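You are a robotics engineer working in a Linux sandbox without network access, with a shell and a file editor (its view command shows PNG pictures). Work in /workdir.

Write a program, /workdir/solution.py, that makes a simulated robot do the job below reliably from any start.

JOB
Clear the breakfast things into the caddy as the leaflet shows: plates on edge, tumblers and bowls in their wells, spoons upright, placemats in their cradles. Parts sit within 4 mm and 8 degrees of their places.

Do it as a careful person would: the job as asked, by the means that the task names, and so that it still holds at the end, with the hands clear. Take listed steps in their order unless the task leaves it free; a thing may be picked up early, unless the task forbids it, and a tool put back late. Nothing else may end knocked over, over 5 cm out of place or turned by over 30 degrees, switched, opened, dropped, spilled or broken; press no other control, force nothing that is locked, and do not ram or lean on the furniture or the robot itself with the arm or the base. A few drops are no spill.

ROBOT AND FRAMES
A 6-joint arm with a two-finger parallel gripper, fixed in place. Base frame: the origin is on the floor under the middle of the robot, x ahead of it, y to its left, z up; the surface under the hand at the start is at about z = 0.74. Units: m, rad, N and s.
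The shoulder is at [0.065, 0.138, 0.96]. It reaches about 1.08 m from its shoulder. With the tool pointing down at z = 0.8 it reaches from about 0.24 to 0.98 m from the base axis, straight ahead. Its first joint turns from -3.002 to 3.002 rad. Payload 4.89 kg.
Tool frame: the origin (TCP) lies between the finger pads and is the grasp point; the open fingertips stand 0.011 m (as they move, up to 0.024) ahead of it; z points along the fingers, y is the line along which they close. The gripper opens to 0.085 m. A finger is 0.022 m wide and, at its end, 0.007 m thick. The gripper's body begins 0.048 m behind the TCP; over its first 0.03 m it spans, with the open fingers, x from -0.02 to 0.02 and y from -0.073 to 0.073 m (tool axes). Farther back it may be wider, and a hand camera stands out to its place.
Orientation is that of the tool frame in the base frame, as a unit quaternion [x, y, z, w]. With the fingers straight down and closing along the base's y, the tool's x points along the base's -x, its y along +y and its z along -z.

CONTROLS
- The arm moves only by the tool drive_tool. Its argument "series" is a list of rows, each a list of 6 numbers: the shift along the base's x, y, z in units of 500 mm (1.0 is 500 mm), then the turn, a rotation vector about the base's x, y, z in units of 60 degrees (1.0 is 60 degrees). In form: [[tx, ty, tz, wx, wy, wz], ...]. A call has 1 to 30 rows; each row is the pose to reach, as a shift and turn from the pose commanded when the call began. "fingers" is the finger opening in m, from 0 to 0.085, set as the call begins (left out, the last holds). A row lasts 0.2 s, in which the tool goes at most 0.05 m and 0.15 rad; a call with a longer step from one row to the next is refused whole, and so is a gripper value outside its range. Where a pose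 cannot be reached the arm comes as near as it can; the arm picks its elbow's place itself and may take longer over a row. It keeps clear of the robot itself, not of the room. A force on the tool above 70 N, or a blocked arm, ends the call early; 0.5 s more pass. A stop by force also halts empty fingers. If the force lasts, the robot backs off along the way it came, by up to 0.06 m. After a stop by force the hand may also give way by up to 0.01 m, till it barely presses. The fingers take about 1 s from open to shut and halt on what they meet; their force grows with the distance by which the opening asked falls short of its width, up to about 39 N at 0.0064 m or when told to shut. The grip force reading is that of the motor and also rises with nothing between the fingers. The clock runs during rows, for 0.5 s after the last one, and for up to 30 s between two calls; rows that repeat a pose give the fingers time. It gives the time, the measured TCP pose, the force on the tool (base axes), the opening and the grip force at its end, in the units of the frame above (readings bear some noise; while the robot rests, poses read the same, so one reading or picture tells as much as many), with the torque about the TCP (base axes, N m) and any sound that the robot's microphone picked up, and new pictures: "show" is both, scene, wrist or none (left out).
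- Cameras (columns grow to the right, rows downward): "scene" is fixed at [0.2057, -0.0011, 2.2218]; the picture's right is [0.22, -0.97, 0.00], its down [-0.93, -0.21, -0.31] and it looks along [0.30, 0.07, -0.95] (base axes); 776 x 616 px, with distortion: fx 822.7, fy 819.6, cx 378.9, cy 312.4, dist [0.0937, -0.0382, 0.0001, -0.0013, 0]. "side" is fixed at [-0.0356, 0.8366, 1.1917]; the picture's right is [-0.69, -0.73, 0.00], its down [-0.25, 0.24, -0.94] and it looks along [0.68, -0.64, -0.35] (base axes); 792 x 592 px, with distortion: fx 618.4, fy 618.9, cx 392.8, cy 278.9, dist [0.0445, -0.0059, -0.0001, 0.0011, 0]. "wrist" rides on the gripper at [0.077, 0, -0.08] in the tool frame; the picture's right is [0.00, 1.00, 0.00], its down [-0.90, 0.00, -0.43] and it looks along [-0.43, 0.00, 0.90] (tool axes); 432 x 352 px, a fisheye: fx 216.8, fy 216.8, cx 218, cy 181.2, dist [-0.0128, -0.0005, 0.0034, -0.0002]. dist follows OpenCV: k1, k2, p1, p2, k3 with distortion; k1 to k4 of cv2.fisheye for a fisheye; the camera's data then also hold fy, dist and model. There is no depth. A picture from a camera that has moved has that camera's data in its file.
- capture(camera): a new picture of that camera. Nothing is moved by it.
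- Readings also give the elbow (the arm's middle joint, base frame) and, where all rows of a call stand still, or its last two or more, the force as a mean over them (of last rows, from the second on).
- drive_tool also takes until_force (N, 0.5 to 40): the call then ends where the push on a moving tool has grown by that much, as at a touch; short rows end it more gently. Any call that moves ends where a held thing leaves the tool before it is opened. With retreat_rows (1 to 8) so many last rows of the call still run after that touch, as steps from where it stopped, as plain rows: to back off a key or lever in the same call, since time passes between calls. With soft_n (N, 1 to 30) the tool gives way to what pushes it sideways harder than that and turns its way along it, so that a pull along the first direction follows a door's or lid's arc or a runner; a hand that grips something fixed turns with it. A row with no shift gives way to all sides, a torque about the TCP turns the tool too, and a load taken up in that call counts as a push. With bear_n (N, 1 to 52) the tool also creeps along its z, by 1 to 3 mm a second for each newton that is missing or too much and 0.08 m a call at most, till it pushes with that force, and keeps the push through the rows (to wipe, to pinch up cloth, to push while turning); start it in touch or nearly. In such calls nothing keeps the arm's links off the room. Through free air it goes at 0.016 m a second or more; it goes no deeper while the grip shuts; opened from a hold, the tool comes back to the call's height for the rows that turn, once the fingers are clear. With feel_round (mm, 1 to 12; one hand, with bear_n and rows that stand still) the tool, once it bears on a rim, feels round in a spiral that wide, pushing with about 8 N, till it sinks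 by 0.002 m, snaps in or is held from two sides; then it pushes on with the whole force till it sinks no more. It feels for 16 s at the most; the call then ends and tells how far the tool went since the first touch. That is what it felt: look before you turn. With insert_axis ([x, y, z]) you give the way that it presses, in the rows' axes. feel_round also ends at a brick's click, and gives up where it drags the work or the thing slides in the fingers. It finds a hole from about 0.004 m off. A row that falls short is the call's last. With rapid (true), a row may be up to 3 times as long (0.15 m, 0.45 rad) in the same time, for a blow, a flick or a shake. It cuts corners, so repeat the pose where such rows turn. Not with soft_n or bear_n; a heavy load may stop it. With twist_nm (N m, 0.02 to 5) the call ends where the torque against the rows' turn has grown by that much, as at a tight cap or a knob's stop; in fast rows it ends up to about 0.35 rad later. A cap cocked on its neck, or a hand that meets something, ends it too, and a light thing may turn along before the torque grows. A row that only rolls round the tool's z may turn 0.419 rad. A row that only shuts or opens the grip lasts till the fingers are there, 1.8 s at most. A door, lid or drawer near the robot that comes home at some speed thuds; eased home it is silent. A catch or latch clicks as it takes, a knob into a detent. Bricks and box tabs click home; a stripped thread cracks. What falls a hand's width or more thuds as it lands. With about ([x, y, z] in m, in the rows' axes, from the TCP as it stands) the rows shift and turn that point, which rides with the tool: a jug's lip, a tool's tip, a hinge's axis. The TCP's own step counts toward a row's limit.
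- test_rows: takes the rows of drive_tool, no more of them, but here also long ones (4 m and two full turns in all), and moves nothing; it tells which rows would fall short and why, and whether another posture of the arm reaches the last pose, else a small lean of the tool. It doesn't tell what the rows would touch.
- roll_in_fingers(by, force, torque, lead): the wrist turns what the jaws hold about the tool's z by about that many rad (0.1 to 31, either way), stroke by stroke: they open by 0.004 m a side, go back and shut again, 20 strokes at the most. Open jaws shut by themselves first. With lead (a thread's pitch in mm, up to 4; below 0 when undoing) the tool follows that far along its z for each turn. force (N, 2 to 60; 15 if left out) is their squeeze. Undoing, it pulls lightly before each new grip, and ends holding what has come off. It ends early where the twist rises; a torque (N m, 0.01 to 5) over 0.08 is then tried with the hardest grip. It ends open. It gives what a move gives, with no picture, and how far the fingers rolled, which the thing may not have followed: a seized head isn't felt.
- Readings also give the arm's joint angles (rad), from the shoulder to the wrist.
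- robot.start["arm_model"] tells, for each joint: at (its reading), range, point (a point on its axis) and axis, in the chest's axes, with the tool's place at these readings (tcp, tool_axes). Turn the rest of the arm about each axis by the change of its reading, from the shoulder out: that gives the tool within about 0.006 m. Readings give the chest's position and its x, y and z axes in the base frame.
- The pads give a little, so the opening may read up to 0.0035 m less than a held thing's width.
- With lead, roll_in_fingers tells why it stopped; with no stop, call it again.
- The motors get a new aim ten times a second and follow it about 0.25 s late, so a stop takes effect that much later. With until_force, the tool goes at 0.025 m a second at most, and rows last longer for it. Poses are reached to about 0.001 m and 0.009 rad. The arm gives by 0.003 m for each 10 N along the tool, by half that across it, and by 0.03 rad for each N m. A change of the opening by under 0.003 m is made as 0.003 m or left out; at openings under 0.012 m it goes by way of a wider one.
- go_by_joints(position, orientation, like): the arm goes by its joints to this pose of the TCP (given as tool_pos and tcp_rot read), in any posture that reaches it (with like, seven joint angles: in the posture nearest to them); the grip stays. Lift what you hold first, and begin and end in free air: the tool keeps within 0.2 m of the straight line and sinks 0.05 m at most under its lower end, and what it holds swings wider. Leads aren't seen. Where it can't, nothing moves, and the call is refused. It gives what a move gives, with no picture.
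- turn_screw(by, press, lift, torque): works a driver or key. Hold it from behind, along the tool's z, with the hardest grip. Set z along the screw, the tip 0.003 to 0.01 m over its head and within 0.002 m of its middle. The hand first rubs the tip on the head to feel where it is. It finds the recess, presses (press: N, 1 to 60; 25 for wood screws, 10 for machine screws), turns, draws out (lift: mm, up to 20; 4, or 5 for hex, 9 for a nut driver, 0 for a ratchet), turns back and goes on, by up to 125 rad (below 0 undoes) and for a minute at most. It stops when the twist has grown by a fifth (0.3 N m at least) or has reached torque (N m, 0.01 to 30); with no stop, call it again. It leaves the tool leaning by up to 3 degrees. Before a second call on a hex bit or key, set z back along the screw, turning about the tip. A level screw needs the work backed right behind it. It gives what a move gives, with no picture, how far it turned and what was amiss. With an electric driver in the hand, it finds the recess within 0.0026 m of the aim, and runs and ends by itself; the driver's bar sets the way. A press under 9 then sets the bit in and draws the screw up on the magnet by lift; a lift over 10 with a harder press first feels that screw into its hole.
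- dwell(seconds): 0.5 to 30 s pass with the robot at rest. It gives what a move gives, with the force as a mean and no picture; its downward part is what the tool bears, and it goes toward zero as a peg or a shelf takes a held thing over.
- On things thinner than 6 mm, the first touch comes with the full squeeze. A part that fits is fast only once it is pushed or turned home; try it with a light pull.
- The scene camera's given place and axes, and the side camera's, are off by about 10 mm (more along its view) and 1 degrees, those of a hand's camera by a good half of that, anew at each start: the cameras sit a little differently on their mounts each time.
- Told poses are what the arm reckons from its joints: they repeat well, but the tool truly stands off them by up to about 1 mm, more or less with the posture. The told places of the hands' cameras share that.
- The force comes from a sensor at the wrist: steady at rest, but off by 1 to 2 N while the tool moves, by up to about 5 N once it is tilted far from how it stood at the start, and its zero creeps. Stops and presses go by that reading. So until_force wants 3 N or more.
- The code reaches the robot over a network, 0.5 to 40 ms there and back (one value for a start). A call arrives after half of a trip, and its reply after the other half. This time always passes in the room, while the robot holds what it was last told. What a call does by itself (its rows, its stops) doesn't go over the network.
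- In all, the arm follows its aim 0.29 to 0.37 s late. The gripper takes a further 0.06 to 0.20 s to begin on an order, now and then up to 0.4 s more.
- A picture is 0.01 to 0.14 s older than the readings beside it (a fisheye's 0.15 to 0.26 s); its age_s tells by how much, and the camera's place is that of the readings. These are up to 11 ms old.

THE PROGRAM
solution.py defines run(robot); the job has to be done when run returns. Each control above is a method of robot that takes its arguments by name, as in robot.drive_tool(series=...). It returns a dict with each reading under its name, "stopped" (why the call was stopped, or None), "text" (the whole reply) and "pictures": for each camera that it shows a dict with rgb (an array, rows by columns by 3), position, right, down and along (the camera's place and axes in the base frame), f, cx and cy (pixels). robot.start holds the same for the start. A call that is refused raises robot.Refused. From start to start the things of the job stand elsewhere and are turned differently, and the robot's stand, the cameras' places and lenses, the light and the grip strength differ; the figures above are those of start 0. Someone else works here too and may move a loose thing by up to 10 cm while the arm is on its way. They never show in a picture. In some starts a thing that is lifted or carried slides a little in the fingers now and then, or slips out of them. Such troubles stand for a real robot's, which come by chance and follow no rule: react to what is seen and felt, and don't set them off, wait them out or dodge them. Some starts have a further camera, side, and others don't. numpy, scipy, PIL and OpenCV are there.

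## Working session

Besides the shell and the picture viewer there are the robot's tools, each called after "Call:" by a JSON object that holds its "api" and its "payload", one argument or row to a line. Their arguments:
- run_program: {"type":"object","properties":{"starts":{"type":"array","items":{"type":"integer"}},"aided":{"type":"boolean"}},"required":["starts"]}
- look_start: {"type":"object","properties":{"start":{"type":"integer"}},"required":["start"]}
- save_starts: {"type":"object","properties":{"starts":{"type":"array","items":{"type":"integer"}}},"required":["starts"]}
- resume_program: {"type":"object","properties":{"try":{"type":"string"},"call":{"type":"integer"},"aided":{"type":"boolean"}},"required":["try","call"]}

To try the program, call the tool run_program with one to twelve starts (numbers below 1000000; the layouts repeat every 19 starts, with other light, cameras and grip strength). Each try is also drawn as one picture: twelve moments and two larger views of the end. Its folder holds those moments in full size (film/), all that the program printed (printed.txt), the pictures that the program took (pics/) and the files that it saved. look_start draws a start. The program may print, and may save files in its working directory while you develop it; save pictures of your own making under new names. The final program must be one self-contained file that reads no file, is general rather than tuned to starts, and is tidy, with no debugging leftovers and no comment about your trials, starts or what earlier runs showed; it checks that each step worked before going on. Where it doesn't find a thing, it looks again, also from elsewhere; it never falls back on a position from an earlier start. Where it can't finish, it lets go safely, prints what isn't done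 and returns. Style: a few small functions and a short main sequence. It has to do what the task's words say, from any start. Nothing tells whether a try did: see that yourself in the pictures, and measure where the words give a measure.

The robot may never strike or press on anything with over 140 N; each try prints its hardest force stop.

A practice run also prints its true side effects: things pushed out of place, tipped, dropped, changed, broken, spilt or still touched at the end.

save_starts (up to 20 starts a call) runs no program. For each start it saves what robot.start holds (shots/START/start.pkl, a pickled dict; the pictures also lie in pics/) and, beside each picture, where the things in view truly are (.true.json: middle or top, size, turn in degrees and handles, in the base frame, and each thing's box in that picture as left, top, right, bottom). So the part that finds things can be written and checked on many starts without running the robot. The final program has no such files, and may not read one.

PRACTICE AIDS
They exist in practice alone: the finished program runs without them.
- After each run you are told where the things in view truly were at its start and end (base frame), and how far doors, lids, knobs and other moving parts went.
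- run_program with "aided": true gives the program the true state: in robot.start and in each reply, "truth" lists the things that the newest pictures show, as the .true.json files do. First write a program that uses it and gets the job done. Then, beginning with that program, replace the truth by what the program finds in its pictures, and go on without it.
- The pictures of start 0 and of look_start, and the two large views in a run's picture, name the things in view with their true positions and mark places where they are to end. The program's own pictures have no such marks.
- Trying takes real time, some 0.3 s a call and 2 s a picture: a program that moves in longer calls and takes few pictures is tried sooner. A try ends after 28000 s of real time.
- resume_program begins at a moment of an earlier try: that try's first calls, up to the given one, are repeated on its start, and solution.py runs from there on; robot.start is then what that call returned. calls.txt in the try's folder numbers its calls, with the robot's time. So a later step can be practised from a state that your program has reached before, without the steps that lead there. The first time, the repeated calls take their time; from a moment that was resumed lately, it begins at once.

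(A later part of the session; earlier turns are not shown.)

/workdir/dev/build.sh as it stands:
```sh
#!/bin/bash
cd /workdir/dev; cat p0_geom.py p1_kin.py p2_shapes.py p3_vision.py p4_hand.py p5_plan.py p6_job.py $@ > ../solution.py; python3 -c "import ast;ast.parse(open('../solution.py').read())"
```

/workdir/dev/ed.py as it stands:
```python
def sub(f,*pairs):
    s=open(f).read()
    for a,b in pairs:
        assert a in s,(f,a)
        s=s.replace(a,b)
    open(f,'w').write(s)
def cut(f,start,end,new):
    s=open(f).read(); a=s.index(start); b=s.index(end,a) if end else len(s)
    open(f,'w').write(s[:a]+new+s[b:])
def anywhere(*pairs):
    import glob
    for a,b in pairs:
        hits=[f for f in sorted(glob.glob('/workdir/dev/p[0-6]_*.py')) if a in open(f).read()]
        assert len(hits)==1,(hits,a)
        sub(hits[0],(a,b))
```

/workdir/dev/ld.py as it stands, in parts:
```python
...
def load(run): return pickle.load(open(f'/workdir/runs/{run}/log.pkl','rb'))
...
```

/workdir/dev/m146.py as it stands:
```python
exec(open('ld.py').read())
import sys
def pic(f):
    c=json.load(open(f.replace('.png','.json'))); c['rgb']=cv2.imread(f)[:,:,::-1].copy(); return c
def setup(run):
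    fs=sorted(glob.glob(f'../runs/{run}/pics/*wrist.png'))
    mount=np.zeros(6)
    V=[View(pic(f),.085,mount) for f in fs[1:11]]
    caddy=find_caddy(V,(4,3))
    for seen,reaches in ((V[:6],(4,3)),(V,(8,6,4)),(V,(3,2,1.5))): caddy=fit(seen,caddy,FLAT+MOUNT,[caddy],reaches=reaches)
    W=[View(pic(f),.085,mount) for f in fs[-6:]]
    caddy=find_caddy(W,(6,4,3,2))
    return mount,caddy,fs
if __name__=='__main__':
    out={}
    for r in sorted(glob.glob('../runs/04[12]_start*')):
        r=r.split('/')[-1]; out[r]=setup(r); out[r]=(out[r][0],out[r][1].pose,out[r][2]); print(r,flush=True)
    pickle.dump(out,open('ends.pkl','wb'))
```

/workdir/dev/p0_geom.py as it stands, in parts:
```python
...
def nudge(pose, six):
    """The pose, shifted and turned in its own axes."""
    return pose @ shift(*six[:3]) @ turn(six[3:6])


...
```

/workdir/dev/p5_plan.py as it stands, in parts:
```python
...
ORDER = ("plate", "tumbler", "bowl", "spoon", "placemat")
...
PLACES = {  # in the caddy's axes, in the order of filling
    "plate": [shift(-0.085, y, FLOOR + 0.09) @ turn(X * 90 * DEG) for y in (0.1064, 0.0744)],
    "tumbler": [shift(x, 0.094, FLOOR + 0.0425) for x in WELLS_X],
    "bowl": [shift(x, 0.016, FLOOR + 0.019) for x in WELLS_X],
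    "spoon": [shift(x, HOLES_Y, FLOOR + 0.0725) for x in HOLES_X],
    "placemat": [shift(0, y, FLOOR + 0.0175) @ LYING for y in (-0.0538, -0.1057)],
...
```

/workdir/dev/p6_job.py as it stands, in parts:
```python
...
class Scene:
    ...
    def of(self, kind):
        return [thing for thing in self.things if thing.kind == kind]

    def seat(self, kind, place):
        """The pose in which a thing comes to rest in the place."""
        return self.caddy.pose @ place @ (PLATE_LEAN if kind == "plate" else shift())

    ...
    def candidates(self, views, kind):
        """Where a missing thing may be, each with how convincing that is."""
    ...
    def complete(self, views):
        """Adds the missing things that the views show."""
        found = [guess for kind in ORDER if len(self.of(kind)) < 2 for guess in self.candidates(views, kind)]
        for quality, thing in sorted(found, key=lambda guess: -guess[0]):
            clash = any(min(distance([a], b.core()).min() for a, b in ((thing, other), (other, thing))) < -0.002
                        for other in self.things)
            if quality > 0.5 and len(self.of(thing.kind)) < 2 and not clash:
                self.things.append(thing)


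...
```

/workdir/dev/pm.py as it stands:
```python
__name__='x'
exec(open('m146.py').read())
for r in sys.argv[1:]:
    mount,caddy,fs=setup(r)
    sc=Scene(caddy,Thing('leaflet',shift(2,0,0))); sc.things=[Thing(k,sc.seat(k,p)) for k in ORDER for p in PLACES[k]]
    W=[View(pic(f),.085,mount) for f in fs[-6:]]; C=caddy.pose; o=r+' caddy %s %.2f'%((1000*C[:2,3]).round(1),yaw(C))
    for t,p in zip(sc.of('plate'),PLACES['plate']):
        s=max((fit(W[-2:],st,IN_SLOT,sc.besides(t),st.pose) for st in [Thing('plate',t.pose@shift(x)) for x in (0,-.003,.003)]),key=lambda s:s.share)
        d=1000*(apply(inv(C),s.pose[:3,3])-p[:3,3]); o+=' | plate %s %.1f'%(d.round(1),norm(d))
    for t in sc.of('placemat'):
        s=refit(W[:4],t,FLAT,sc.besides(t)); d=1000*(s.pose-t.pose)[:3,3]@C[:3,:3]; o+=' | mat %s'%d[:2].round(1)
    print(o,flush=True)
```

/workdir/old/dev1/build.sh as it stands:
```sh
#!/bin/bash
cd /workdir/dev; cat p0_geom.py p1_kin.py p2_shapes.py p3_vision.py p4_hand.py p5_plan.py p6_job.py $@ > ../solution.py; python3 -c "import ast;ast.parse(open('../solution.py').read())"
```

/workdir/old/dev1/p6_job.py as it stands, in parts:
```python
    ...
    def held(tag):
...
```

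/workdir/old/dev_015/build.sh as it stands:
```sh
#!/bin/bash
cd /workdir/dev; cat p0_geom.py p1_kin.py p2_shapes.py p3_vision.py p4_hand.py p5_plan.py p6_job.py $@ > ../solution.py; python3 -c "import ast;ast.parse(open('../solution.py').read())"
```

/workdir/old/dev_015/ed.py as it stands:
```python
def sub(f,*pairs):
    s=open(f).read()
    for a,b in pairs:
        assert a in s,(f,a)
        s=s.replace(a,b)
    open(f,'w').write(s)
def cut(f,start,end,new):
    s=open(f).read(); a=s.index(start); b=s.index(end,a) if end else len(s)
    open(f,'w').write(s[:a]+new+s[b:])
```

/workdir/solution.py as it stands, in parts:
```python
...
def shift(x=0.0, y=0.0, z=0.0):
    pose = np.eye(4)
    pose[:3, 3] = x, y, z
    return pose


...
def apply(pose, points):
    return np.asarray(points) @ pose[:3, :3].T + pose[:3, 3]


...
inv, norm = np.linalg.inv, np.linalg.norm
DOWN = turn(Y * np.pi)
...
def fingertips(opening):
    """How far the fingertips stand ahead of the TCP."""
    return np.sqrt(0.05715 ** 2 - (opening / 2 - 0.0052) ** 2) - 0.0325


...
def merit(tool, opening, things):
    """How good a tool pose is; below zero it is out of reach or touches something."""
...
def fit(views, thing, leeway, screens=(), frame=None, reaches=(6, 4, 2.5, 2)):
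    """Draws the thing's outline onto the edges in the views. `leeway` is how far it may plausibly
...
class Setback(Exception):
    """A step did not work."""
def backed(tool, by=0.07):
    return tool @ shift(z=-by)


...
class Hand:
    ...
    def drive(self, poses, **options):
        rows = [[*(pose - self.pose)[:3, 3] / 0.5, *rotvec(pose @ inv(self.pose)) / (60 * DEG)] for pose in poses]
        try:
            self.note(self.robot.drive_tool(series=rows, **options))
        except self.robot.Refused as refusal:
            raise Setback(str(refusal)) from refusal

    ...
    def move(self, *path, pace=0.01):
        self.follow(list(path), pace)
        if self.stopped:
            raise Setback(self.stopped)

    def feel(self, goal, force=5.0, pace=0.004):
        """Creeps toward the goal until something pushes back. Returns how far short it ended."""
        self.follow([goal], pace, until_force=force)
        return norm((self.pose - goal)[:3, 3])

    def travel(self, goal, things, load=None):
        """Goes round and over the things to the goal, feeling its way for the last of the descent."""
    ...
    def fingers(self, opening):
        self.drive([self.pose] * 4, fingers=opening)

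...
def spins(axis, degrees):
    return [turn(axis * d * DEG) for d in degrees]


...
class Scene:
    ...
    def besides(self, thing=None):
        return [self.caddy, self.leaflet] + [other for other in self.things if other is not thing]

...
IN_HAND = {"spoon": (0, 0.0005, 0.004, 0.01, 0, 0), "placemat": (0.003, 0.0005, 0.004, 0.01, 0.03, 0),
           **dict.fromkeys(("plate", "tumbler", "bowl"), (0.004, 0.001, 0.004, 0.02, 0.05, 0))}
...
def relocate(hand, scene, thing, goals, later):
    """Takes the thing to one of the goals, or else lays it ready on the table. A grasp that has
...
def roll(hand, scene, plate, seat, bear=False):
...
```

Call:
{"api": "run_program", "payload": {
  "starts": [160,153],
  "aided": true
}}

```text
start 160: the program ran to its end; ended at 520 s after 207 calls; force stops 0; side effects: none; picture: runs/052_start160/film.png
truly, at the start (base frame, m): clearing caddy middle [0.559, -0.029, 0.784], turned 15.0 degrees; breakfast plate middle [0.453, 0.27, 0.75], turned -95.0 degrees; steel curry bowl middle [0.609, 0.277, 0.759], turned -80.0 degrees; steel tumbler middle [0.85, 0.142, 0.782], turned 164.0 degrees; breakfast spoon middle [0.733, 0.297, 0.746], turned 71.0 degrees; rolled placemat middle [0.596, 0.412, 0.757], turned 1.0 degrees; breakfast plate middle [0.475, -0.335, 0.75], turned -20.0 degrees; steel curry bowl middle [0.642, -0.3, 0.759], turned -92.0 degrees; steel tumbler middle [0.498, -0.584, 0.782], turned 147.0 degrees; breakfast spoon middle [0.73, -0.325, 0.746], turned -80.0 degrees; rolled placemat middle [0.515, -0.486, 0.757], turned 1.0 degrees
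truly, at the end (base frame, m): clearing caddy middle [0.559, -0.029, 0.784], turned 15.0 degrees; breakfast plate middle [0.45, 0.055, 0.841], turned -160.0 degrees; steel curry bowl middle [0.609, 0.277, 0.759], turned -80.0 degrees; steel tumbler middle [0.85, 0.142, 0.782], turned 164.0 degrees; breakfast spoon middle [0.733, 0.297, 0.746], turned 71.0 degrees; rolled placemat middle [0.596, 0.412, 0.757], turned 1.0 degrees; breakfast plate middle [0.458, 0.024, 0.841], turned 15.0 degrees; steel curry bowl middle [0.642, -0.3, 0.759], turned -92.0 degrees; steel tumbler middle [0.498, -0.584, 0.782], turned 147.0 degrees; breakfast spoon middle [0.73, -0.325, 0.746], turned -80.0 degrees; rolled placemat middle [0.515, -0.486, 0.757], turned 1.0 degrees
Not 1 back x 2.4 y 1.5 lean 1.5 true 2.7 1.9 x1
Not 2 back x 2.8 y 2.9 lean 1.0 true 2.7 1.9 | front x 1.5 y 2.5 lean 1.3 true 1.7 2.1 x1
Not   roll -5.3 False short 4.9 F 0.3 [0.5 0.4 1.3] [-0.3  0.5  1.8] x1
Not 0 back to -2.5: back x -2.2 y 3.3 lean 2.8 true -2.1 3.1 | front x 1.3 y 2.3 lean 1.3 true 1.7 2.1 x1
Not   roll 2.0 False short 5.4 F 0.3 [ 0.8  0.3 -0.2] [ 1.1  0.2 -0.7] x1
Not 1 front to 3.3: back x -2.2 y 3.2 lean 2.7 true -2.1 3.1 | front x 2.4 y 2.4 lean 1.5 true 2.7 1.9 x1
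Not   roll 2.2 False short 5.0 F 0.1 [0.  0.  0.3] [ 0.4 -1.5  2.6] x1
Not 2 back to 0.0: back x -0.3 y 3.3 lean 2.7 true -0.2 2.6 | front x 2.6 y 2.5 lean 1.6 true 3.0 2.8 x1
Not   roll -2.6 False short 5.3 F 0.4 [-1.   0.8  0.5] [-1.2  0.3  2.5] x1
Not 3 front to 0.0: back x -0.3 y 3.3 lean 2.7 true -0.2 2.6 | front x 0.1 y 2.6 lean 2.0 true -0.2 2.6 x1
Not   roll 0.3 False short 4.6 F -0.2 [0.  0.1 0.9] [-0.1 -0.1  0.9] x1
Not 4 back to 0.0: back x 0.0 y 3.4 lean 3.0 true -0.2 2.6 | front x -0.2 y 2.7 lean 2.5 true -0.2 2.6 x1
Not   roll 0.2 False short 5.2 F 0.3 [1.2 0.  0.8] [1.  0.4 0.5] x1
Not 5 front to 0.0: back x -0.1 y 3.2 lean 2.7 true -0.2 2.6 | front x -0.0 y 2.6 lean 2.2 true -0.2 2.6 x1
Not   roll -4.0 True short 4.8 F 0.3 [0.8 0.3 0.7] [-0.7  0.6  5.1] x1
Not 6 back to -4.1: back x -4.0 y 3.2 lean 2.8 true -4.3 2.7 | front x 0.2 y 2.6 lean 2.2 true -0.2 2.6 x1
Not   roll -0.2 True short 5.2 F 0.3 [0.5 0.  0.4] [0.6 0.1 5.5] x1
Not 7 front to -0.0: back x -4.4 y 3.0 lean 2.7 true -4.3 2.7 | front x -0.2 y 2.5 lean 2.2 true -0.2 2.6 x1
Not   roll 4.4 True short 5.2 F 0.2 [-0.3  0.1  1.1] [-0.8  0.5  2.3] x1
Not 8 back to 0.0: back x 0.4 y 3.5 lean 2.7 true 0.8 2.4 | front x -0.1 y 2.6 lean 2.4 true -0.2 2.6 x1
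Not   roll 0.1 True short 5.1 F 0.9 [ 0.2 -0.2 -0.1] [0.4 0.2 5. ] x1
Not 9 front to 0.0: back x 0.2 y 3.3 lean 2.6 true 0.8 2.4 | front x 0.3 y 2.8 lean 2.9 true 0.8 2.4 x1
Not   roll -0.2 True short 4.8 F 0.6 [-0.7 -0.9  0.2] [-0.2 -0.5  2.4] x1
Not 10 back to 0.0: back x 0.3 y 3.4 lean 2.7 true 0.8 2.4 | front x 0.2 y 3.0 lean 2.8 true 0.8 2.4 x1
Not   roll -0.2 True short 5.0 F 0.2 [-0.1  0.4  0.2] [-0.2  0.4  2.9] x1
Not 11 front to 0.0: back x -0.2 y 3.3 lean 2.7 true 0.8 2.4 | front x -0.2 y 3.0 lean 3.0 true 0.8 2.4 x1

start 153: the program ran to its end; ended at 400 s after 207 calls; force stops 0; side effects: none; picture: runs/052_start153/film.png
truly, at the start (base frame, m): clearing caddy middle [0.641, 0.028, 0.784], turned -90.0 degrees; breakfast plate middle [0.561, 0.326, 0.75], turned -89.0 degrees; steel curry bowl middle [0.725, 0.28, 0.759], turned -84.0 degrees; steel tumbler middle [0.572, 0.569, 0.782], turned -26.0 degrees; breakfast spoon middle [0.945, 0.208, 0.746], turned 71.0 degrees; rolled placemat middle [0.615, 0.47, 0.757], turned 0.0 degrees; breakfast plate middle [0.575, -0.285, 0.75], turned -20.0 degrees; steel curry bowl middle [0.735, -0.235, 0.759], turned -90.0 degrees; steel tumbler middle [0.749, -0.356, 0.782], turned -95.0 degrees; breakfast spoon middle [0.815, -0.296, 0.746], turned -94.0 degrees; rolled placemat middle [0.739, -0.453, 0.757], turned -7.0 degrees
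truly, at the end (base frame, m): clearing caddy middle [0.641, 0.028, 0.784], turned -90.0 degrees; breakfast plate middle [0.717, 0.114, 0.841], turned -90.0 degrees; steel curry bowl middle [0.725, 0.28, 0.759], turned -84.0 degrees; steel tumbler middle [0.572, 0.569, 0.782], turned -26.0 degrees; breakfast spoon middle [0.945, 0.208, 0.746], turned 71.0 degrees; rolled placemat middle [0.615, 0.47, 0.757], turned 0.0 degrees; breakfast plate middle [0.749, 0.114, 0.841], turned 83.0 degrees; steel curry bowl middle [0.735, -0.235, 0.759], turned -90.0 degrees; steel tumbler middle [0.749, -0.356, 0.782], turned -95.0 degrees; breakfast spoon middle [0.815, -0.296, 0.746], turned -94.0 degrees; rolled placemat middle [0.739, -0.453, 0.757], turned -7.0 degrees; leaflet middle [0.979, -0.137, 0.873], turned -86.0 degrees
Not 1 back x 3.6 y 2.6 lean 0.9 true 4.2 2.2 x1
Not 2 back x 3.9 y 2.6 lean 0.5 true 4.2 2.2 | front x 1.3 y 2.5 lean 0.7 true 2.0 1.2 x1
Not   roll -5.7 False short 4.2 F 0.0 [0.5 0.2 0.3] [ 0.3 -0.4  1.5] x1
Not 0 back to -1.8: back x -1.1 y 3.6 lean 2.7 true 0.2 2.2 | front x 1.2 y 2.8 lean 0.8 true 2.0 1.2 x1
Not   roll -0.5 False short 5.5 F 0.0 [ 0.7 -0.3  0.3] [0.1 0.1 2.6] x1
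Not 1 front to 0.7: back x -0.8 y 3.5 lean 2.7 true 0.2 2.2 | front x 0.7 y 2.0 lean 1.4 true 1.0 2.2 x1
Not   roll 0.8 False short 4.5 F -0.2 [0.4 0.6 0.8] [0.4 0.6 2.6] x1
Not 2 back to 0.0: back x -0.3 y 3.3 lean 2.6 true 0.2 2.2 | front x 0.6 y 2.4 lean 0.9 true 1.0 2.2 x1
Not   roll -0.6 False short 5.3 F 0.2 [0.4 1.  1. ] [0.  0.1 2.3] x1
Not 3 front to 0.0: back x -0.3 y 3.7 lean 2.6 true 0.2 2.2 | front x 0.2 y 2.4 lean 1.3 true 1.0 2.2 x1
Not   roll 0.3 False short 4.2 F 0.3 [-0.1 -0.2  0.2] [-0.1 -0.3  2.1] x1
Not 4 back to 0.0: back x -0.3 y 3.6 lean 2.7 true 0.2 2.2 | front x 0.1 y 2.6 lean 1.3 true 1.0 2.2 x1
Not   roll -0.1 False short 5.2 F -0.2 [0.4 1.  0.6] [0.2 0.8 2.3] x1
Not 5 front to 0.0: back x -0.3 y 3.5 lean 2.7 true 0.2 2.2 | front x 0.3 y 2.6 lean 1.5 true 1.0 2.2 x1
Not   roll 1.6 True short 4.2 F -0.3 [0.6 0.4 0.9] [-0.2  0.1  4. ] x1
Not 6 back to 1.3: back x 1.5 y 3.4 lean 2.6 true 2.2 2.2 | front x 0.1 y 2.8 lean 1.4 true 1.0 2.2 x1
Not   roll 4.2 True short 5.4 F 0.1 [-0.9 -0.4  0.2] [-0.5  0.5  3.7] x1
Not 7 front to 4.3: back x 1.3 y 3.4 lean 2.5 true 2.2 2.2 | front x 4.5 y 3.0 lean 1.7 true 5.0 2.2 x1
Not   roll -1.3 True short 4.0 F -0.1 [ 0.4 -0.8  0.3] [-0.6 -1.1  3.5] x1
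Not 8 back to 0.0: back x -0.2 y 3.2 lean 2.8 true 0.2 2.2 | front x 4.8 y 3.1 lean 1.7 true 5.0 2.2 x1
Not   roll -4.8 True short 5.6 F -0.3 [-0.1  0.1  0.6] [-0.5  0.1  3.6] x1
Not 9 front to 0.0: back x -0.0 y 2.9 lean 2.7 true 0.2 2.2 | front x -0.9 y 2.6 lean 3.4 true 0.0 2.2 x1
Not   roll 0.0 True short 4.1 F -0.1 [ 1.4 -1.   0.9] [ 0.9 -0.8  4.1] x1
Not 10 back to 0.0: back x -0.0 y 3.6 lean 2.6 true 0.2 2.2 | front x -0.9 y 3.2 lean 3.5 true 0.0 2.2 x1
Not   roll 0.9 True short 4.8 F -0.1 [-0.4 -0.7  1.1] [-0.7 -0.2  4.4] x1
Not 11 front to 0.0: back x 0.1 y 3.5 lean 2.5 true 0.2 2.2 | front x -0.1 y 3.2 lean 3.3 true 0.0 2.2 x1
```

```bash
cd /workdir/dev; python3 - <<'E'
from ed import *
anywhere(
('''"plate": (0.0013, 0.004, 0.004, 0.1)''','''"plate": (0.001, 0.004, 0.004, 0.1)'''),
('''    if held.aspect != "racked":
        load.pose = inv(hand.pose) @ fit([view], held, IN_HAND[load.kind], (), held.pose, (10, 6, 4, 2.5, 2)).pose
''','''    load.pose = inv(hand.pose) @ fit([view], held, IN_HAND[load.kind], (), held.pose, (10, 6, 4, 2.5, 2)).pose
'''),
('''    hand.move(shift(z=0.011 if far else 0.004) @ hand.pose, pace=0.006)
''','''    hand.move((shift(z=0.011) if thing.resting else hover) @ hand.pose, pace=0.006)
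'''),
('''def square(hand, scene, spoon, seat):''','''def roll(hand, scene, plate, seat):
    """Rolls a racked plate along its slot to its seat, with the shut fingers resting on its top."""
    scene.busy, others, caddy = plate, scene.besides(plate), scene.caddy.pose
    way = np.clip((seat - plate.pose)[:3, 3] @ caddy[:3, 0], -0.008, 0.008) * caddy[:3, 0]
    top = shift(*apply(plate.pose, (0, 0.09, 0.007)) - way / 2 - caddy[:3, 3]) @ caddy @ DOWN
    start = max((backed(top, fingertips(0)) @ spin for spin in spins(Z, (-90, 90))),
                key=lambda pose: merit(pose, 0, others))
    hand.fingers(0)
    hand.travel(backed(start, 0.012), scene.besides())
    if not 0.001 < hand.feel(backed(start, -0.006), 4, pace=0.0014) < 0.01:
        raise Setback("the fingers missed the plate's top")
    hand.drive([shift(*2 * way * share) @ hand.pose for share in np.linspace(-0.5, 1.1, 14).clip(0, 1)], bear_n=4)
    hand.move(backed(hand.pose, 0.02), pace=0.004)


def square(hand, scene, spoon, seat):'''),
('''        if thing.aspect == "standing" and norm((thing.pose - seat)[:3, 3]) < 0.012:
            square(hand, scene, thing, seat)
            return False
''','''        if thing.aspect in ("racked", "standing") and norm((thing.pose - seat)[:3, 3]) < 0.02:
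            (roll if kind == "plate" else square)(hand, scene, thing, seat)
            return False
'''),
('''        if not blocked and relocate(hand, scene, thing, goals, others):''','''        if not blocked and thing.aspect != "racked" and relocate(hand, scene, thing, goals, others):'''),
)
E
grep -n "roll" p[0-6]_*.py | cut -c1-150; awk 'length>120' p[0-6]_*.py; ./build.sh; python3 -m pyflakes ../solution.py 2>&1 | head
```

```text
p1_kin.py:9:    """For a tool pose: the angles (base, pitch, bend, roll) that orient it, the places of the
p1_kin.py:15:    pitch, bend, roll = Rotation.from_matrix(local[:3, :3]).as_euler("YXZ")
p1_kin.py:21:                0.3 * (2.95 - abs(roll)), 0.3 * (1.36 - bend), 1.2 + bend, 0.3 * (1.75 - abs(pitch)))
p1_kin.py:26:    return np.array([base, pitch, bend, roll]), housings, spare
p2_shapes.py:69:    "racked": np.vstack([*[np.roll(oval(0, 0, 0.0095, radius, tint, 96), 5, 0)[:59]  # both edges of the rim
p5_plan.py:28:def slanted(lean, roll=0):
p5_plan.py:29:    return DOWN @ turn(X * roll * DEG) @ turn(Y * lean * DEG)
p5_plan.py:62:    for (lean, roll), flip in product(slants, FLIPS):
p5_plan.py:63:        tool = slanted(lean, roll) @ shift(0.011 * np.clip(lean / 30, -1, 1), 0, -fingertips(0.02)) @ flip
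p5_plan.py:65:        holds.append((inv(LYING) @ shift(-0.006) @ tool, abs(lean) / 2 + roll ** 2 / 4))
p6_job.py:4:IN_SLOT = (0.005, 0, 0.001, 0.02, 0.005, 0)  # how a racked plate may roll and lean
p6_job.py:161:    """Sees which slots hold a plate, and how it has rolled and leans. Steel on edge mirrors the
p6_job.py:169:        starts = [Thing("plate", seat @ shift(roll)) for roll in (0, -0.006, 0.006, -0.012, 0.012)]
p6_job.py:225:    """Stops on the way to the goal. A placemat that falls askew on the caddy rolls far, so it is
p6_job.py:292:def roll(hand, scene, plate, seat):
p6_job.py:363:            (roll if kind == "plate" else square)(hand, scene, thing, seat)
python3.13: No module named pyflakes
```

```bash
cd /workdir/dev; python3 - <<'E'
from ed import *
anywhere(('def roll(hand','def nudge(hand'),('(roll if kind','(nudge if kind'))
E
cat > offroll.py <<'E'


_fill, _did = fill, []


def fill(hand, scene, kind, place, allowed):
    done = _fill(hand, scene, kind, place, allowed)
    if done and place is PLACES["placemat"][1] and not _did:
        _did.append(1)
        for p, by in zip(PLACES["plate"], (-0.0075, 0.005)):
            plate = min(scene.of("plate"), key=lambda t: norm((t.pose - scene.seat("plate", p))[:3, 3]))
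            nudge(hand, scene, plate, scene.seat("plate", p) @ shift(by))
    return done
E
./build.sh offroll.py harness.py
```

```text
(no output)
```

Call:
{"api": "run_program", "payload": {
  "starts": [160,163,150],
  "aided": true
}}

```text
start 160: the program ran to its end; ended at 19 s after 12 calls; force stops 0; side effects: none; picture: runs/053_start160/film.png
truly, at the start (base frame, m): clearing caddy middle [0.559, -0.029, 0.784], turned 15.0 degrees; breakfast plate middle [0.453, 0.27, 0.75], turned -95.0 degrees; steel curry bowl middle [0.609, 0.277, 0.759], turned -80.0 degrees; steel tumbler middle [0.85, 0.142, 0.782], turned 164.0 degrees; breakfast spoon middle [0.733, 0.297, 0.746], turned 71.0 degrees; rolled placemat middle [0.596, 0.412, 0.757], turned 1.0 degrees; breakfast plate middle [0.475, -0.335, 0.75], turned -20.0 degrees; steel curry bowl middle [0.642, -0.3, 0.759], turned -92.0 degrees; steel tumbler middle [0.498, -0.584, 0.782], turned 147.0 degrees; breakfast spoon middle [0.73, -0.325, 0.746], turned -80.0 degrees; rolled placemat middle [0.515, -0.486, 0.757], turned 1.0 degrees
truly, at the end (base frame, m): clearing caddy middle [0.559, -0.029, 0.784], turned 15.0 degrees; breakfast plate middle [0.453, 0.27, 0.75], turned -95.0 degrees; steel curry bowl middle [0.609, 0.277, 0.759], turned -80.0 degrees; steel tumbler middle [0.85, 0.142, 0.782], turned 164.0 degrees; breakfast spoon middle [0.733, 0.297, 0.746], turned 71.0 degrees; rolled placemat middle [0.596, 0.412, 0.757], turned 1.0 degrees; breakfast plate middle [0.475, -0.335, 0.75], turned -20.0 degrees; steel curry bowl middle [0.642, -0.3, 0.759], turned -92.0 degrees; steel tumbler middle [0.498, -0.584, 0.782], turned 147.0 degrees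; breakfast spoon middle [0.73, -0.325, 0.746], turned -80.0 degrees; rolled placemat middle [0.515, -0.486, 0.757], turned 1.0 degrees; leaflet middle [0.891, -0.156, 0.873], turned -93.0 degrees
CRASH

start 163: the program ran to its end; ended at 21 s after 12 calls; force stops 0; side effects: none; picture: runs/053_start163/film.png
truly, at the start (base frame, m): clearing caddy middle [0.492, 0.082, 0.784], turned 88.0 degrees; breakfast plate middle [0.447, 0.383, 0.75], turned -91.0 degrees; steel curry bowl middle [0.864, 0.373, 0.759], turned -126.0 degrees; steel tumbler middle [0.601, 0.369, 0.782], turned -94.0 degrees; breakfast spoon middle [0.757, 0.298, 0.746], turned 95.0 degrees; rolled placemat middle [0.551, 0.54, 0.757], turned -6.0 degrees; breakfast plate middle [0.466, -0.216, 0.75], turned -6.0 degrees; steel curry bowl middle [0.634, -0.164, 0.759], turned -97.0 degrees; steel tumbler middle [0.636, -0.302, 0.782], turned -87.0 degrees; breakfast spoon middle [0.715, -0.217, 0.746], turned -88.0 degrees; rolled placemat middle [0.496, -0.421, 0.757], turned 19.0 degrees; leaflet middle [0.884, -0.047, 0.873], turned -99.0 degrees
truly, at the end (base frame, m): clearing caddy middle [0.492, 0.082, 0.784], turned 88.0 degrees; breakfast plate middle [0.447, 0.383, 0.75], turned -91.0 degrees; steel curry bowl middle [0.864, 0.373, 0.759], turned -126.0 degrees; steel tumbler middle [0.601, 0.369, 0.782], turned -94.0 degrees; breakfast spoon middle [0.757, 0.298, 0.746], turned 95.0 degrees; rolled placemat middle [0.551, 0.54, 0.757], turned -6.0 degrees; breakfast plate middle [0.466, -0.216, 0.75], turned -6.0 degrees; steel curry bowl middle [0.634, -0.164, 0.759], turned -97.0 degrees; steel tumbler middle [0.636, -0.302, 0.782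], turned -87.0 degrees; breakfast spoon middle [0.715, -0.217, 0.746], turned -88.0 degrees; rolled placemat middle [0.496, -0.421, 0.757], turned 19.0 degrees
CRASH

start 150: the program ran to its end; ended at 19 s after 12 calls; force stops 0; side effects: none; picture: runs/053_start150/film.png
truly, at the start (base frame, m): clearing caddy middle [0.626, 0.039, 0.784], turned -169.0 degrees; breakfast plate middle [0.51, 0.325, 0.75], turned -92.0 degrees; steel curry bowl middle [0.681, 0.32, 0.759], turned -85.0 degrees; steel tumbler middle [0.572, 0.549, 0.782], turned 22.0 degrees; breakfast spoon middle [0.826, 0.298, 0.746], turned 62.0 degrees; rolled placemat middle [0.575, 0.462, 0.757], turned 0.0 degrees; breakfast plate middle [0.524, -0.302, 0.75], turned -90.0 degrees; steel curry bowl middle [0.689, -0.204, 0.759], turned -91.0 degrees; steel tumbler middle [0.673, -0.349, 0.782], turned -58.0 degrees; breakfast spoon middle [0.801, -0.312, 0.746], turned -89.0 degrees; rolled placemat middle [0.591, -0.458, 0.757], turned -10.0 degrees
truly, at the end (base frame, m): clearing caddy middle [0.626, 0.039, 0.784], turned -169.0 degrees; breakfast plate middle [0.51, 0.325, 0.75], turned -92.0 degrees; steel curry bowl middle [0.681, 0.32, 0.759], turned -85.0 degrees; steel tumbler middle [0.572, 0.549, 0.782], turned 22.0 degrees; breakfast spoon middle [0.826, 0.298, 0.746], turned 62.0 degrees; rolled placemat middle [0.575, 0.462, 0.757], turned 0.0 degrees; breakfast plate middle [0.524, -0.302, 0.75], turned -90.0 degrees; steel curry bowl middle [0.689, -0.204, 0.759], turned -91.0 degrees; steel tumbler middle [0.673, -0.349, 0.782], turned -58.0 degrees; breakfast spoon middle [0.801, -0.312, 0.746], turned -89.0 degrees; rolled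 placemat middle [0.591, -0.458, 0.757], turned -10.0 degrees
CRASH
```

```bash
cd /workdir/dev; tail -22 ../runs/053_start160/trace.txt; cat p3_vision.py
```

```text
    return search(views, sparse(aspect, count), rest[:3, 3], (0.48, 0.8, 0), spins, cell)
  File "solution.py", line 339, in search
    score = -sum(layer(level + k, *row[6:])[i:i + len(xs), j:j + len(ys)] @ row[3:6]
             ~~~^^^^^^^^^^^^^^^^^^^^^^^^^^^^^^^^^^^^^^^^^^^^^^^^^^^^^^^^^^^^^^^^^^^^
                 for (i, j, k), row in zip(cells, rows)) / len(rows)
                 ^^^^^^^^^^^^^^^^^^^^^^^^^^^^^^^^^^^^^^^
  File "solution.py", line 339, in <genexpr>
    score = -sum(layer(level + k, *row[6:])[i:i + len(xs), j:j + len(ys)] @ row[3:6]
                 ~~~~~^^^^^^^^^^^^^^^^^^^^^
  File "solution.py", line 333, in <lambda>
    layer = cache(lambda level, *tint: slopes(views, grid + cell * level * Z, np.array(tint)))
                                       ~~~~~~^^^^^^^^^^^^^^^^^^^^^^^^^^^^^^^^^^^^^^^^^^^^^^^^
  File "solution.py", line 316, in slopes
    pixels, ray = view.project(grid), view.camera[:3, 3] - grid
                  ~~~~~~~~~~~~^^^^^^
  File "solution.py", line 294, in project
    lens, local = self.lens, apply(inv(self.camera), points)
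                                       ^^^^^^^^^^^
  File "solution.py", line 291, in camera
    return nudge(self.told, self.mount)
TypeError: nudge() missing 2 required positional arguments: 'plate' and 'seat'
END t=19 cpu=1
# ---------------------------------------------------------------- seeing

class View:
    """A picture of the hand camera. `mount` corrects the camera's told place."""

    def __init__(self, picture, opening, mount):
        self.lens, self.opening, self.mount = picture, opening, mount
        self.told = shift(*picture["position"])
        self.told[:3, :3] = np.column_stack([picture["right"], picture["down"], picture["along"]])
        self.rgb = cv2.GaussianBlur(picture["rgb"].astype(np.float32), (0, 0), 0.6) + 8

    @property
    def camera(self):
        return nudge(self.told, self.mount)

    def project(self, points):
        lens, local = self.lens, apply(inv(self.camera), points)
        angle = np.arctan2(norm(local[..., :2], axis=-1), local[..., 2])[..., None]
        angle = angle * np.polyval([*lens["dist"][::-1], 1], np.minimum(angle, 1.3) ** 2)
        return unit(local[..., :2]) * angle * (lens["f"], lens["fy"]) + (lens["cx"], lens["cy"])

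    def shows(self, pixels):
        """Which pixels lie in the picture and off the gripper."""
        across, row = np.abs(pixels[..., 0] - self.lens["cx"]), pixels[..., 1]
        aside = across - 930 * self.opening
        gripper = (aside > -6) & (row > 203 + 130 * self.opening + 0.5 * np.maximum(aside - 25, 0))
        inside = (across < 208) & (np.hypot(across, row - self.lens["cy"]) < 215) & (row > 4) & (row < 325)
        return inside & ~gripper

    def colours(self, pixels):
        pixels = pixels.astype(np.float32)
        return cv2.remap(self.rgb, pixels[..., 0], pixels[..., 1], cv2.INTER_CUBIC, borderMode=cv2.BORDER_REPLICATE)


def slopes(views, grid, tint):
    """The direction in which the tint rises, on a level grid of points, averaged over the views."""
    total, weights = 0, 1e-6
    for view in views:
        pixels, ray = view.project(grid), view.camera[:3, 3] - grid
        weight = (view.shows(pixels) * unit(ray)[..., 2] / (ray ** 2).sum(-1)).clip(0)[..., None]
        level = cv2.GaussianBlur(np.log(np.maximum(view.colours(pixels), 4)) @ tint, (0, 0), 1.0)
        slope = np.dstack(np.gradient(level))
        slope = np.dstack([slope, -(slope * ray[..., :2]).sum(-1) / np.maximum(ray[..., 2], 0.01)])
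        total = total + weight * slope / np.maximum(norm(slope, axis=-1, keepdims=True), 0.07)
        weights = weights + weight
    return (total / weights).astype(np.float32)


def search(views, outline, middle, reach, spins, cell):
    """The poses within reach (along x, y, z) of `middle` in which the outline matches the views
    best, with their scores."""
    border = int(norm(outline[:, :3], axis=1).max() / cell) + 2
    xs, ys, levels = (np.arange(-int(r / cell), int(r / cell) + 1) for r in reach)
    wide = [np.arange(cells[0] - border, cells[-1] + border + 1) for cells in (xs, ys)]
    grid = middle + cell * np.stack(np.meshgrid(*wide, [0], indexing="ij"), -1)[:, :, 0]
    layer = cache(lambda level, *tint: slopes(views, grid + cell * level * Z, np.array(tint)))
    best, which = np.zeros((len(xs), len(ys))), np.zeros((len(xs), len(ys), 2), int)
    for number, spin in enumerate(spins):
        rows = turned(spin, outline).astype(np.float32)
        cells = (np.round(rows[:, :3] / cell).astype(int) + (border, border, 0)).tolist()
        for level in levels:
            score = -sum(layer(level + k, *row[6:])[i:i + len(xs), j:j + len(ys)] @ row[3:6]
                         for (i, j, k), row in zip(cells, rows)) / len(rows)
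            which[score > best], best = (number, level), np.maximum(best, score)
    peaks = map(tuple, np.argwhere((best == cv2.dilate(best, np.ones((9, 9), np.uint8))) & (best > 0)))
    return [(best[i, j], shift(*middle + cell * np.array([xs[i], ys[j], which[i, j, 1]])) @ spins[which[i, j, 0]])
            for i, j in sorted(peaks, key=lambda at: -best[at])[:10]]


def silhouette(aspect, eye):
    """The outline as it is seen from the eye (in the thing's axes), and its direction at each point."""
    outline = OUTLINES[aspect].copy()
    if aspect not in SLENDER:
        return outline, np.cross(Z, outline[:, 3:6])
    outline[:, 1] *= 1 + 0.5 * np.minimum(outline[:, 1] ** 2 / (eye[:2] @ eye[:2]), 0.25)
    outline = turned(turn(Z * np.arctan2(-eye[1], -eye[0])), outline)
    directions = np.cross(unit(eye * (1, 1, 0)), outline[:, 3:6])
    if not aspect.startswith("toppled"):
        return outline, directions
    ends, facing = outline[:, 5] != 0, (eye - outline[:, :3]) * outline[:, 3:6]
    directions[ends] = np.cross(Z, outline[ends, 3:6])
    hidden = (outline[:, 5] > 0) & (facing[:, :2].sum(1) * facing[:, 2] > 0)  # the rim, inside the silhouette
    return outline[~hidden], directions[~hidden]


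def edges(view, thing, reach, screens):
    """Looks across the thing's outline for its edges. Gives their points (in its own axes), the
    pixels found, the normals there, weights, and how many of the points were in sight."""
    outline, directions = silhouette(thing.aspect, apply(inv(thing.pose), view.camera[:3, 3]))
    points, normals = apply(thing.pose, outline[:, :3]), outline[:, 3:6] @ thing.pose[:3, :3].T
    pixels = view.project(points)
    along = unit(view.project(apply(thing.pose, outline[:, :3] + 1e-4 * directions)) - pixels)
    across = along[:, ::-1] * (1, -1)
    across *= np.sign(((view.project(points + 1e-4 * normals) - pixels) * across).sum(1))[:, None]
    sight = points[:, None] + unit(view.camera[:3, 3] - points)[:, None] * np.arange(0.004, 0.16, 0.006)[:, None]
    visible = view.shows(pixels) & (distance(screens, sight).min(1) > -0.001)
    steps = np.arange(-reach - 1, reach + 1.01, 0.25)
    colours = np.mean([view.colours((pixels + k * along)[:, None] + steps[:, None] * across[:, None])
                       for k in (-1.5, 0, 1.5)], 0)
    level = (colours / colours.mean(1, keepdims=True) * outline[:, None, 6:]).sum(-1)
    drop, steps = level[:, :-6] - level[:, 6:], steps[4:-4]
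    before, here, after = drop[:, :-2], drop[:, 1:-1], drop[:, 2:]
    strength = here * ((here >= before) & (here > after)) * np.exp(-0.5 * (steps / reach) ** 2)
    at = np.arange(len(points)), strength.argmax(1)
    offset = steps[at[1]] + 0.125 * (before - after)[at] / np.minimum((before - 2 * here + after)[at], -1e-6)
    good = visible & (strength[at] > 0.06)
    found = pixels + offset[:, None] * across
    return outline[good, :3], found[good], across[good], np.minimum(strength[at][good] / 0.25, 1), visible.sum()


def fit(views, thing, leeway, screens=(), frame=None, reaches=(6, 4, 2.5, 2)):
    """Draws the thing's outline onto the edges in the views. `leeway` is how far it may plausibly
    shift and turn, in the frame (the base's axes at its middle, if none is given); six further
    numbers let the camera's mount be fitted too. Gives the fitted thing, with `share` (how much of
    its visible outline matches) and `sight` (how many whole outlines' worth was visible)."""
    frame = shift(*thing.pose[:3, 3]) if frame is None else frame
    mount, leeway = views[0].mount, np.array(leeway) + 1e-9
    x = np.r_[np.zeros(6), mount][:len(leeway)] / leeway

    def moved(x):
        mount[:len(x) - 6] = (x * leeway)[6:]
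        return Thing(thing.kind, nudge(frame, x * leeway) @ inv(frame) @ thing.pose)

    def misses(x):
        pose = moved(x).pose
        return np.concatenate([((view.project(apply(pose, points)) - pixels) * normals).sum(1)
                               for view, (points, pixels, normals, *_) in zip(views, found)])

    for reach in reaches:
        found = [edges(view, moved(x), reach, screens) for view in views]
        weights = np.concatenate([f[3] for f in found])
        for _ in range(3):
            miss = misses(x)
            slope = np.array([misses(x + step) - miss for step in 1e-3 * np.eye(len(x))]) / 1e-3
            trust = slope * weights ** 2 / (1 + (miss / (reach / 4)) ** 2)
            x = x - np.linalg.solve(trust @ slope.T + np.eye(len(x)), trust @ miss + x)
    fitted, whole = moved(x), len(OUTLINES[thing.aspect])
    fitted.sight = sum(f[-1] for f in found) / whole
    fitted.share = weights[np.abs(misses(x)) < 1.6].sum() / whole / max(fitted.sight, 0.25)
    return fitted


FLAT, ASKEW = (0.01, 0.01, 0, 0, 0, 0.1), (0.01, 0.01, 0.01, 0.1, 0.1, 0.1)
YAWS = {"caddy": range(0, 360, 3), "leaflet": range(-130, -49, 3), "spoon": range(0, 360, 5),
        "placemat": range(0, 180, 3), "toppled tumbler": range(0, 360, 10), "toppled bowl": range(0, 360, 10)}
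TILTS = {"plate": range(0, 91, 10), "tumbler": range(0, 46, 15), "bowl": range(0, 46, 15), "spoon": range(30, 151, 12),
         "placemat": range(69, 91, 7), "toppled tumbler": range(60, 106, 15), "toppled bowl": range(60, 91, 15)}


def sparse(aspect, count):
    return OUTLINES[aspect][::max(1, len(OUTLINES[aspect]) // count)]


def search_table(views, aspect):
    """Poses in which a thing may rest on the table."""
    rest = shift(0.75, 0.05, TABLE) @ RESTING[aspect]
    spins = [turn(Z * yaw * DEG) @ turn(rotvec(rest)) for yaw in YAWS.get(aspect, [0])]
    count, cell = (160, 0.004) if aspect in ("caddy", "leaflet") else (40, 0.003)
    return search(views, sparse(aspect, count), rest[:3, 3], (0.48, 0.8, 0), spins, cell)


def search_askew(views, aspect, near):
    """Poses in which a thing may lie near a point, tilted or on top of something."""
    step = 8 if aspect in ("spoon", "placemat") else 12
    spins = [turn(Z * yaw * DEG) @ turn(Y * tilt * DEG) for tilt in TILTS[aspect]
             for yaw in np.linspace(0, 360, 1 + int(360 / step * np.sin(tilt * DEG)), endpoint=False)]
    outline = sparse(aspect, 36 if aspect.startswith("toppled") else 24)
    return search(views, outline, np.r_[near[:2], TABLE + 0.06], (0.17, 0.17, 0.05), spins, 0.004)
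```

```bash
cd /workdir/dev; python3 - <<'E'
from ed import *
sub('p6_job.py',('def nudge(hand','def trundle(hand'),('(nudge if kind','(trundle if kind'),
('''        found = [guess for kind in ORDER if len(self.of(kind)) < 2 for guess in self.candidates(views, kind)]
''','''        missing = [kind for kind in ORDER if views and len(self.of(kind)) < 2]
        found = [guess for kind in missing for guess in self.candidates(views, kind)]
'''))
sub('offroll.py',('nudge(','trundle('))
E
cat >> build.sh <<'E'
cat p[0-6]_*.py | grep -oP '^(def|class) \K\w+' | sort | uniq -d | sed 's/^/DUPLICATE /'; awk 'length>120 {print "LONG", FILENAME, FNR}' p[0-6]_*.py
E
./build.sh offroll.py harness.py
```

```text
(no output)
```

Call:
{"api": "run_program", "payload": {
  "starts": [160,163,150],
  "aided": true
}}

```text
start 160: the program ran to its end; ended at 822 s after 359 calls; force stops 0; side effects: none; picture: runs/054_start160/film.png
truly, at the start (base frame, m): clearing caddy middle [0.559, -0.029, 0.784], turned 15.0 degrees; breakfast plate middle [0.453, 0.27, 0.75], turned -95.0 degrees; steel curry bowl middle [0.609, 0.277, 0.759], turned -80.0 degrees; steel tumbler middle [0.85, 0.142, 0.782], turned 164.0 degrees; breakfast spoon middle [0.733, 0.297, 0.746], turned 71.0 degrees; rolled placemat middle [0.596, 0.412, 0.757], turned 1.0 degrees; breakfast plate middle [0.475, -0.335, 0.75], turned -20.0 degrees; steel curry bowl middle [0.642, -0.3, 0.759], turned -92.0 degrees; steel tumbler middle [0.498, -0.584, 0.782], turned 147.0 degrees; breakfast spoon middle [0.73, -0.325, 0.746], turned -80.0 degrees; rolled placemat middle [0.515, -0.486, 0.757], turned 1.0 degrees
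truly, at the end (base frame, m): clearing caddy middle [0.559, -0.029, 0.784], turned 15.0 degrees; breakfast plate middle [0.458, 0.025, 0.841], turned -161.0 degrees; steel curry bowl middle [0.687, 0.02, 0.771], turned -81.0 degrees; steel tumbler middle [0.667, 0.095, 0.794], turned 161.0 degrees; breakfast spoon middle [0.513, -0.034, 0.824], turned 110.0 degrees; rolled placemat middle [0.571, -0.082, 0.769], turned 15.0 degrees; breakfast plate middle [0.45, 0.055, 0.841], turned 15.0 degrees; steel curry bowl middle [0.61, 0.002, 0.771], turned -91.0 degrees; steel tumbler middle [0.591, 0.077, 0.794], turned 147.0 degrees; breakfast spoon middle [0.437, -0.055, 0.824], turned 109.0 degrees; rolled placemat middle [0.585, -0.132, 0.769], turned 14.0 degrees

start 163: the program ran to its end; ended at 848 s after 365 calls; force stops 0; side effects: none; picture: runs/054_start163/film.png
truly, at the start (base frame, m): clearing caddy middle [0.492, 0.082, 0.784], turned 88.0 degrees; breakfast plate middle [0.447, 0.383, 0.75], turned -91.0 degrees; steel curry bowl middle [0.864, 0.373, 0.759], turned -126.0 degrees; steel tumbler middle [0.601, 0.369, 0.782], turned -94.0 degrees; breakfast spoon middle [0.757, 0.298, 0.746], turned 95.0 degrees; rolled placemat middle [0.551, 0.54, 0.757], turned -6.0 degrees; breakfast plate middle [0.466, -0.216, 0.75], turned -6.0 degrees; steel curry bowl middle [0.634, -0.164, 0.759], turned -97.0 degrees; steel tumbler middle [0.636, -0.302, 0.782], turned -87.0 degrees; breakfast spoon middle [0.715, -0.217, 0.746], turned -88.0 degrees; rolled placemat middle [0.496, -0.421, 0.757], turned 19.0 degrees; leaflet middle [0.884, -0.047, 0.873], turned -99.0 degrees
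truly, at the end (base frame, m): clearing caddy middle [0.492, 0.082, 0.784], turned 88.0 degrees; breakfast plate middle [0.412, 0.0, 0.841], turned -91.0 degrees; steel curry bowl middle [0.481, 0.218, 0.771], turned -128.0 degrees; steel tumbler middle [0.403, 0.219, 0.794], turned -95.0 degrees; breakfast spoon middle [0.485, 0.037, 0.824], turned -172.0 degrees; rolled placemat middle [0.546, 0.08, 0.769], turned -92.0 degrees; breakfast plate middle [0.38, 0.001, 0.841], turned -84.0 degrees; steel curry bowl middle [0.478, 0.139, 0.771], turned -94.0 degrees; steel tumbler middle [0.4, 0.142, 0.794], turned -95.0 degrees; breakfast spoon middle [0.48, -0.042, 0.824], turned -173.0 degrees; rolled placemat middle [0.599, 0.079, 0.769], turned 88.0 degrees

start 150: the program ran to its end; ended at 842 s after 388 calls; force stops 0; side effects: none; picture: runs/054_start150/film.png
truly, at the start (base frame, m): clearing caddy middle [0.626, 0.039, 0.784], turned -169.0 degrees; breakfast plate middle [0.51, 0.325, 0.75], turned -92.0 degrees; steel curry bowl middle [0.681, 0.32, 0.759], turned -85.0 degrees; steel tumbler middle [0.572, 0.549, 0.782], turned 22.0 degrees; breakfast spoon middle [0.826, 0.298, 0.746], turned 62.0 degrees; rolled placemat middle [0.575, 0.462, 0.757], turned 0.0 degrees; breakfast plate middle [0.524, -0.302, 0.75], turned -90.0 degrees; steel curry bowl middle [0.689, -0.204, 0.759], turned -91.0 degrees; steel tumbler middle [0.673, -0.349, 0.782], turned -58.0 degrees; breakfast spoon middle [0.801, -0.312, 0.746], turned -89.0 degrees; rolled placemat middle [0.591, -0.458, 0.757], turned -10.0 degrees
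truly, at the end (base frame, m): clearing caddy middle [0.626, 0.039, 0.784], turned -169.0 degrees; breakfast plate middle [0.73, -0.053, 0.841], turned -161.0 degrees; steel curry bowl middle [0.571, 0.013, 0.771], turned -91.0 degrees; steel tumbler middle [0.586, -0.065, 0.794], turned 19.0 degrees; breakfast spoon middle [0.75, 0.055, 0.824], turned -70.0 degrees; rolled placemat middle [0.607, 0.142, 0.769], turned 11.0 degrees; breakfast plate middle [0.723, -0.021, 0.841], turned 8.0 degrees; steel curry bowl middle [0.496, -0.002, 0.771], turned -93.0 degrees; steel tumbler middle [0.509, -0.079, 0.794], turned -62.0 degrees; breakfast spoon middle [0.67, 0.039, 0.825], turned 173.0 degrees; rolled placemat middle [0.617, 0.091, 0.769], turned 11.0 degrees; leaflet middle [0.945, -0.053, 0.873], turned -88.0 degrees
```

```bash
cd /workdir/dev; for r in ../runs/054_*; do echo $r; grep "gauged\|trundle\|Look\|END" $r/trace.txt | cut -c1-120 | uniq; done; python3 pm.py 054_start160 054_start163 054_start150; ./build.sh; cp ../solution.py ../old/solution_055.py; mkdir -p ../old/src055; cp p[0-6]_*.py ../old/src055/
```

```text
../runs/054_start150
  gauged []
  gauged [array([-0.2, -1.7,  0.1])]
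  gauged [array([ 0.2, -1.5,  0.1])]
  gauged [array([ 3.2, -1.2,  0.1]), array([ 0.3, -0.2,  0. ])]
  feel short 4.1 trundle
  gauged [array([ 0.3, -0.9,  0. ]), array([-0. ,  0.2, -0. ])]
  feel short 3.9 trundle
  feel short 4.3 trundle
  gauged [array([ 3.8, -0. ,  0. ]), array([-3.9,  0.3, -0. ])]
  gauged [array([ 4.2, -0.3,  0. ]), array([-3.6,  0.1, -0. ])]
  feel short 4.5 trundle
  gauged [array([ 3.9, -0.3,  0. ]), array([-0.6, -0.1,  0. ])]
  gauged [array([ 4. , -0.2,  0. ]), array([-0.1,  0. , -0. ])]
  feel short 4.0 trundle
  gauged [array([ 2.6,  0. , -0. ]), array([-0.3,  0.2, -0. ])]
  feel short 3.9 trundle
  gauged [array([ 0.5, -0.1,  0. ]), array([-0.3,  0. , -0. ])]
  gauged [array([ 0.5,  0.2, -0. ]), array([-0.3,  0.4, -0. ])]
END t=842 cpu=82
../runs/054_start160
  gauged []
  gauged [array([ 1. , -0.8,  0. ])]
  gauged [array([ 3.5, -0.1,  0. ]), array([ 1.3,  0.2, -0. ])]
  feel short 3.6 trundle
  gauged [array([ 3.5, -0.1,  0. ]), array([ 1.3,  0.1, -0. ])]
  feel short 3.7 trundle
  gauged [array([ 0.3,  0. , -0. ]), array([ 1.4,  0.3, -0. ])]
  feel short 3.7 trundle
  feel short 3.9 trundle
  gauged [array([ 2.6, -0.3,  0. ]), array([-4.4,  0.3, -0. ])]
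  gauged [array([ 2.8,  0.1, -0. ]), array([-4.3,  0.3, -0. ])]
  feel short 4.6 trundle
  gauged [array([ 2.6, -0. ,  0. ]), array([ 0.1,  0.2, -0. ])]
  gauged [array([ 2.7,  0.1, -0. ]), array([ 0.2,  0.3, -0. ])]
  feel short 3.9 trundle
  gauged [array([ 0.5,  0. , -0. ]), array([ 0.3,  0.5, -0. ])]
  gauged [array([ 0.8, -0.1,  0. ]), array([ 0.5,  0.2, -0. ])]
END t=822 cpu=65
../runs/054_start163
  gauged []
  gauged [array([-0.4, -1.5,  0.1])]
  gauged [array([-0.6, -1.4,  0.1])]
  gauged [array([-2.2, -0. ,  0. ]), array([-0.5, -0.2,  0. ])]
  feel short 4.5 trundle
  gauged [array([ 0.3, -0.1,  0. ]), array([-0.5, -0.3,  0. ])]
  feel short 3.7 trundle
  feel short 4.8 trundle
  gauged [array([ 3.6, -0.6,  0. ]), array([ 2.3, -0.3,  0. ])]
  gauged [array([ 3.9, -0.5,  0. ]), array([ 2.5, -0. ,  0. ])]
  feel short 3.9 trundle
  gauged [array([ 3.9, -0.6,  0. ]), array([-0.1, -0.2,  0. ])]
  gauged [array([ 3.8, -0.3,  0. ]), array([ 0.1, -0.2,  0. ])]
  feel short 4.8 trundle
  gauged [array([-0.2, -0.7,  0. ]), array([ 0.2, -0.1,  0. ])]
  gauged [array([ 0. , -0.7,  0. ]), array([ 0.4, -0.2,  0. ])]
END t=848 cpu=79
054_start160 caddy [559.1 -29.2] 14.49 | plate [ 0.2  3.2 -0. ] 3.2 | plate [0.6 2.9 0. ] 3.0 | mat [-2.   0.4] | mat [-0.6 -0.2]
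054_start163 caddy [492.9  82.2] 88.26 | plate [0.3 2.9 0. ] 2.9 | plate [-0.2  2.5  0. ] 2.5 | mat [ 0.  -0.1] | mat [-0.  -0.8]
054_start150 caddy [626.1  40.8] -169.13 | plate [-0.4  3.4 -0. ] 3.4 | plate [ 0.3  3.2 -0. ] 3.2 | mat [-1.1  1. ] | mat [-1.   0.4]
```

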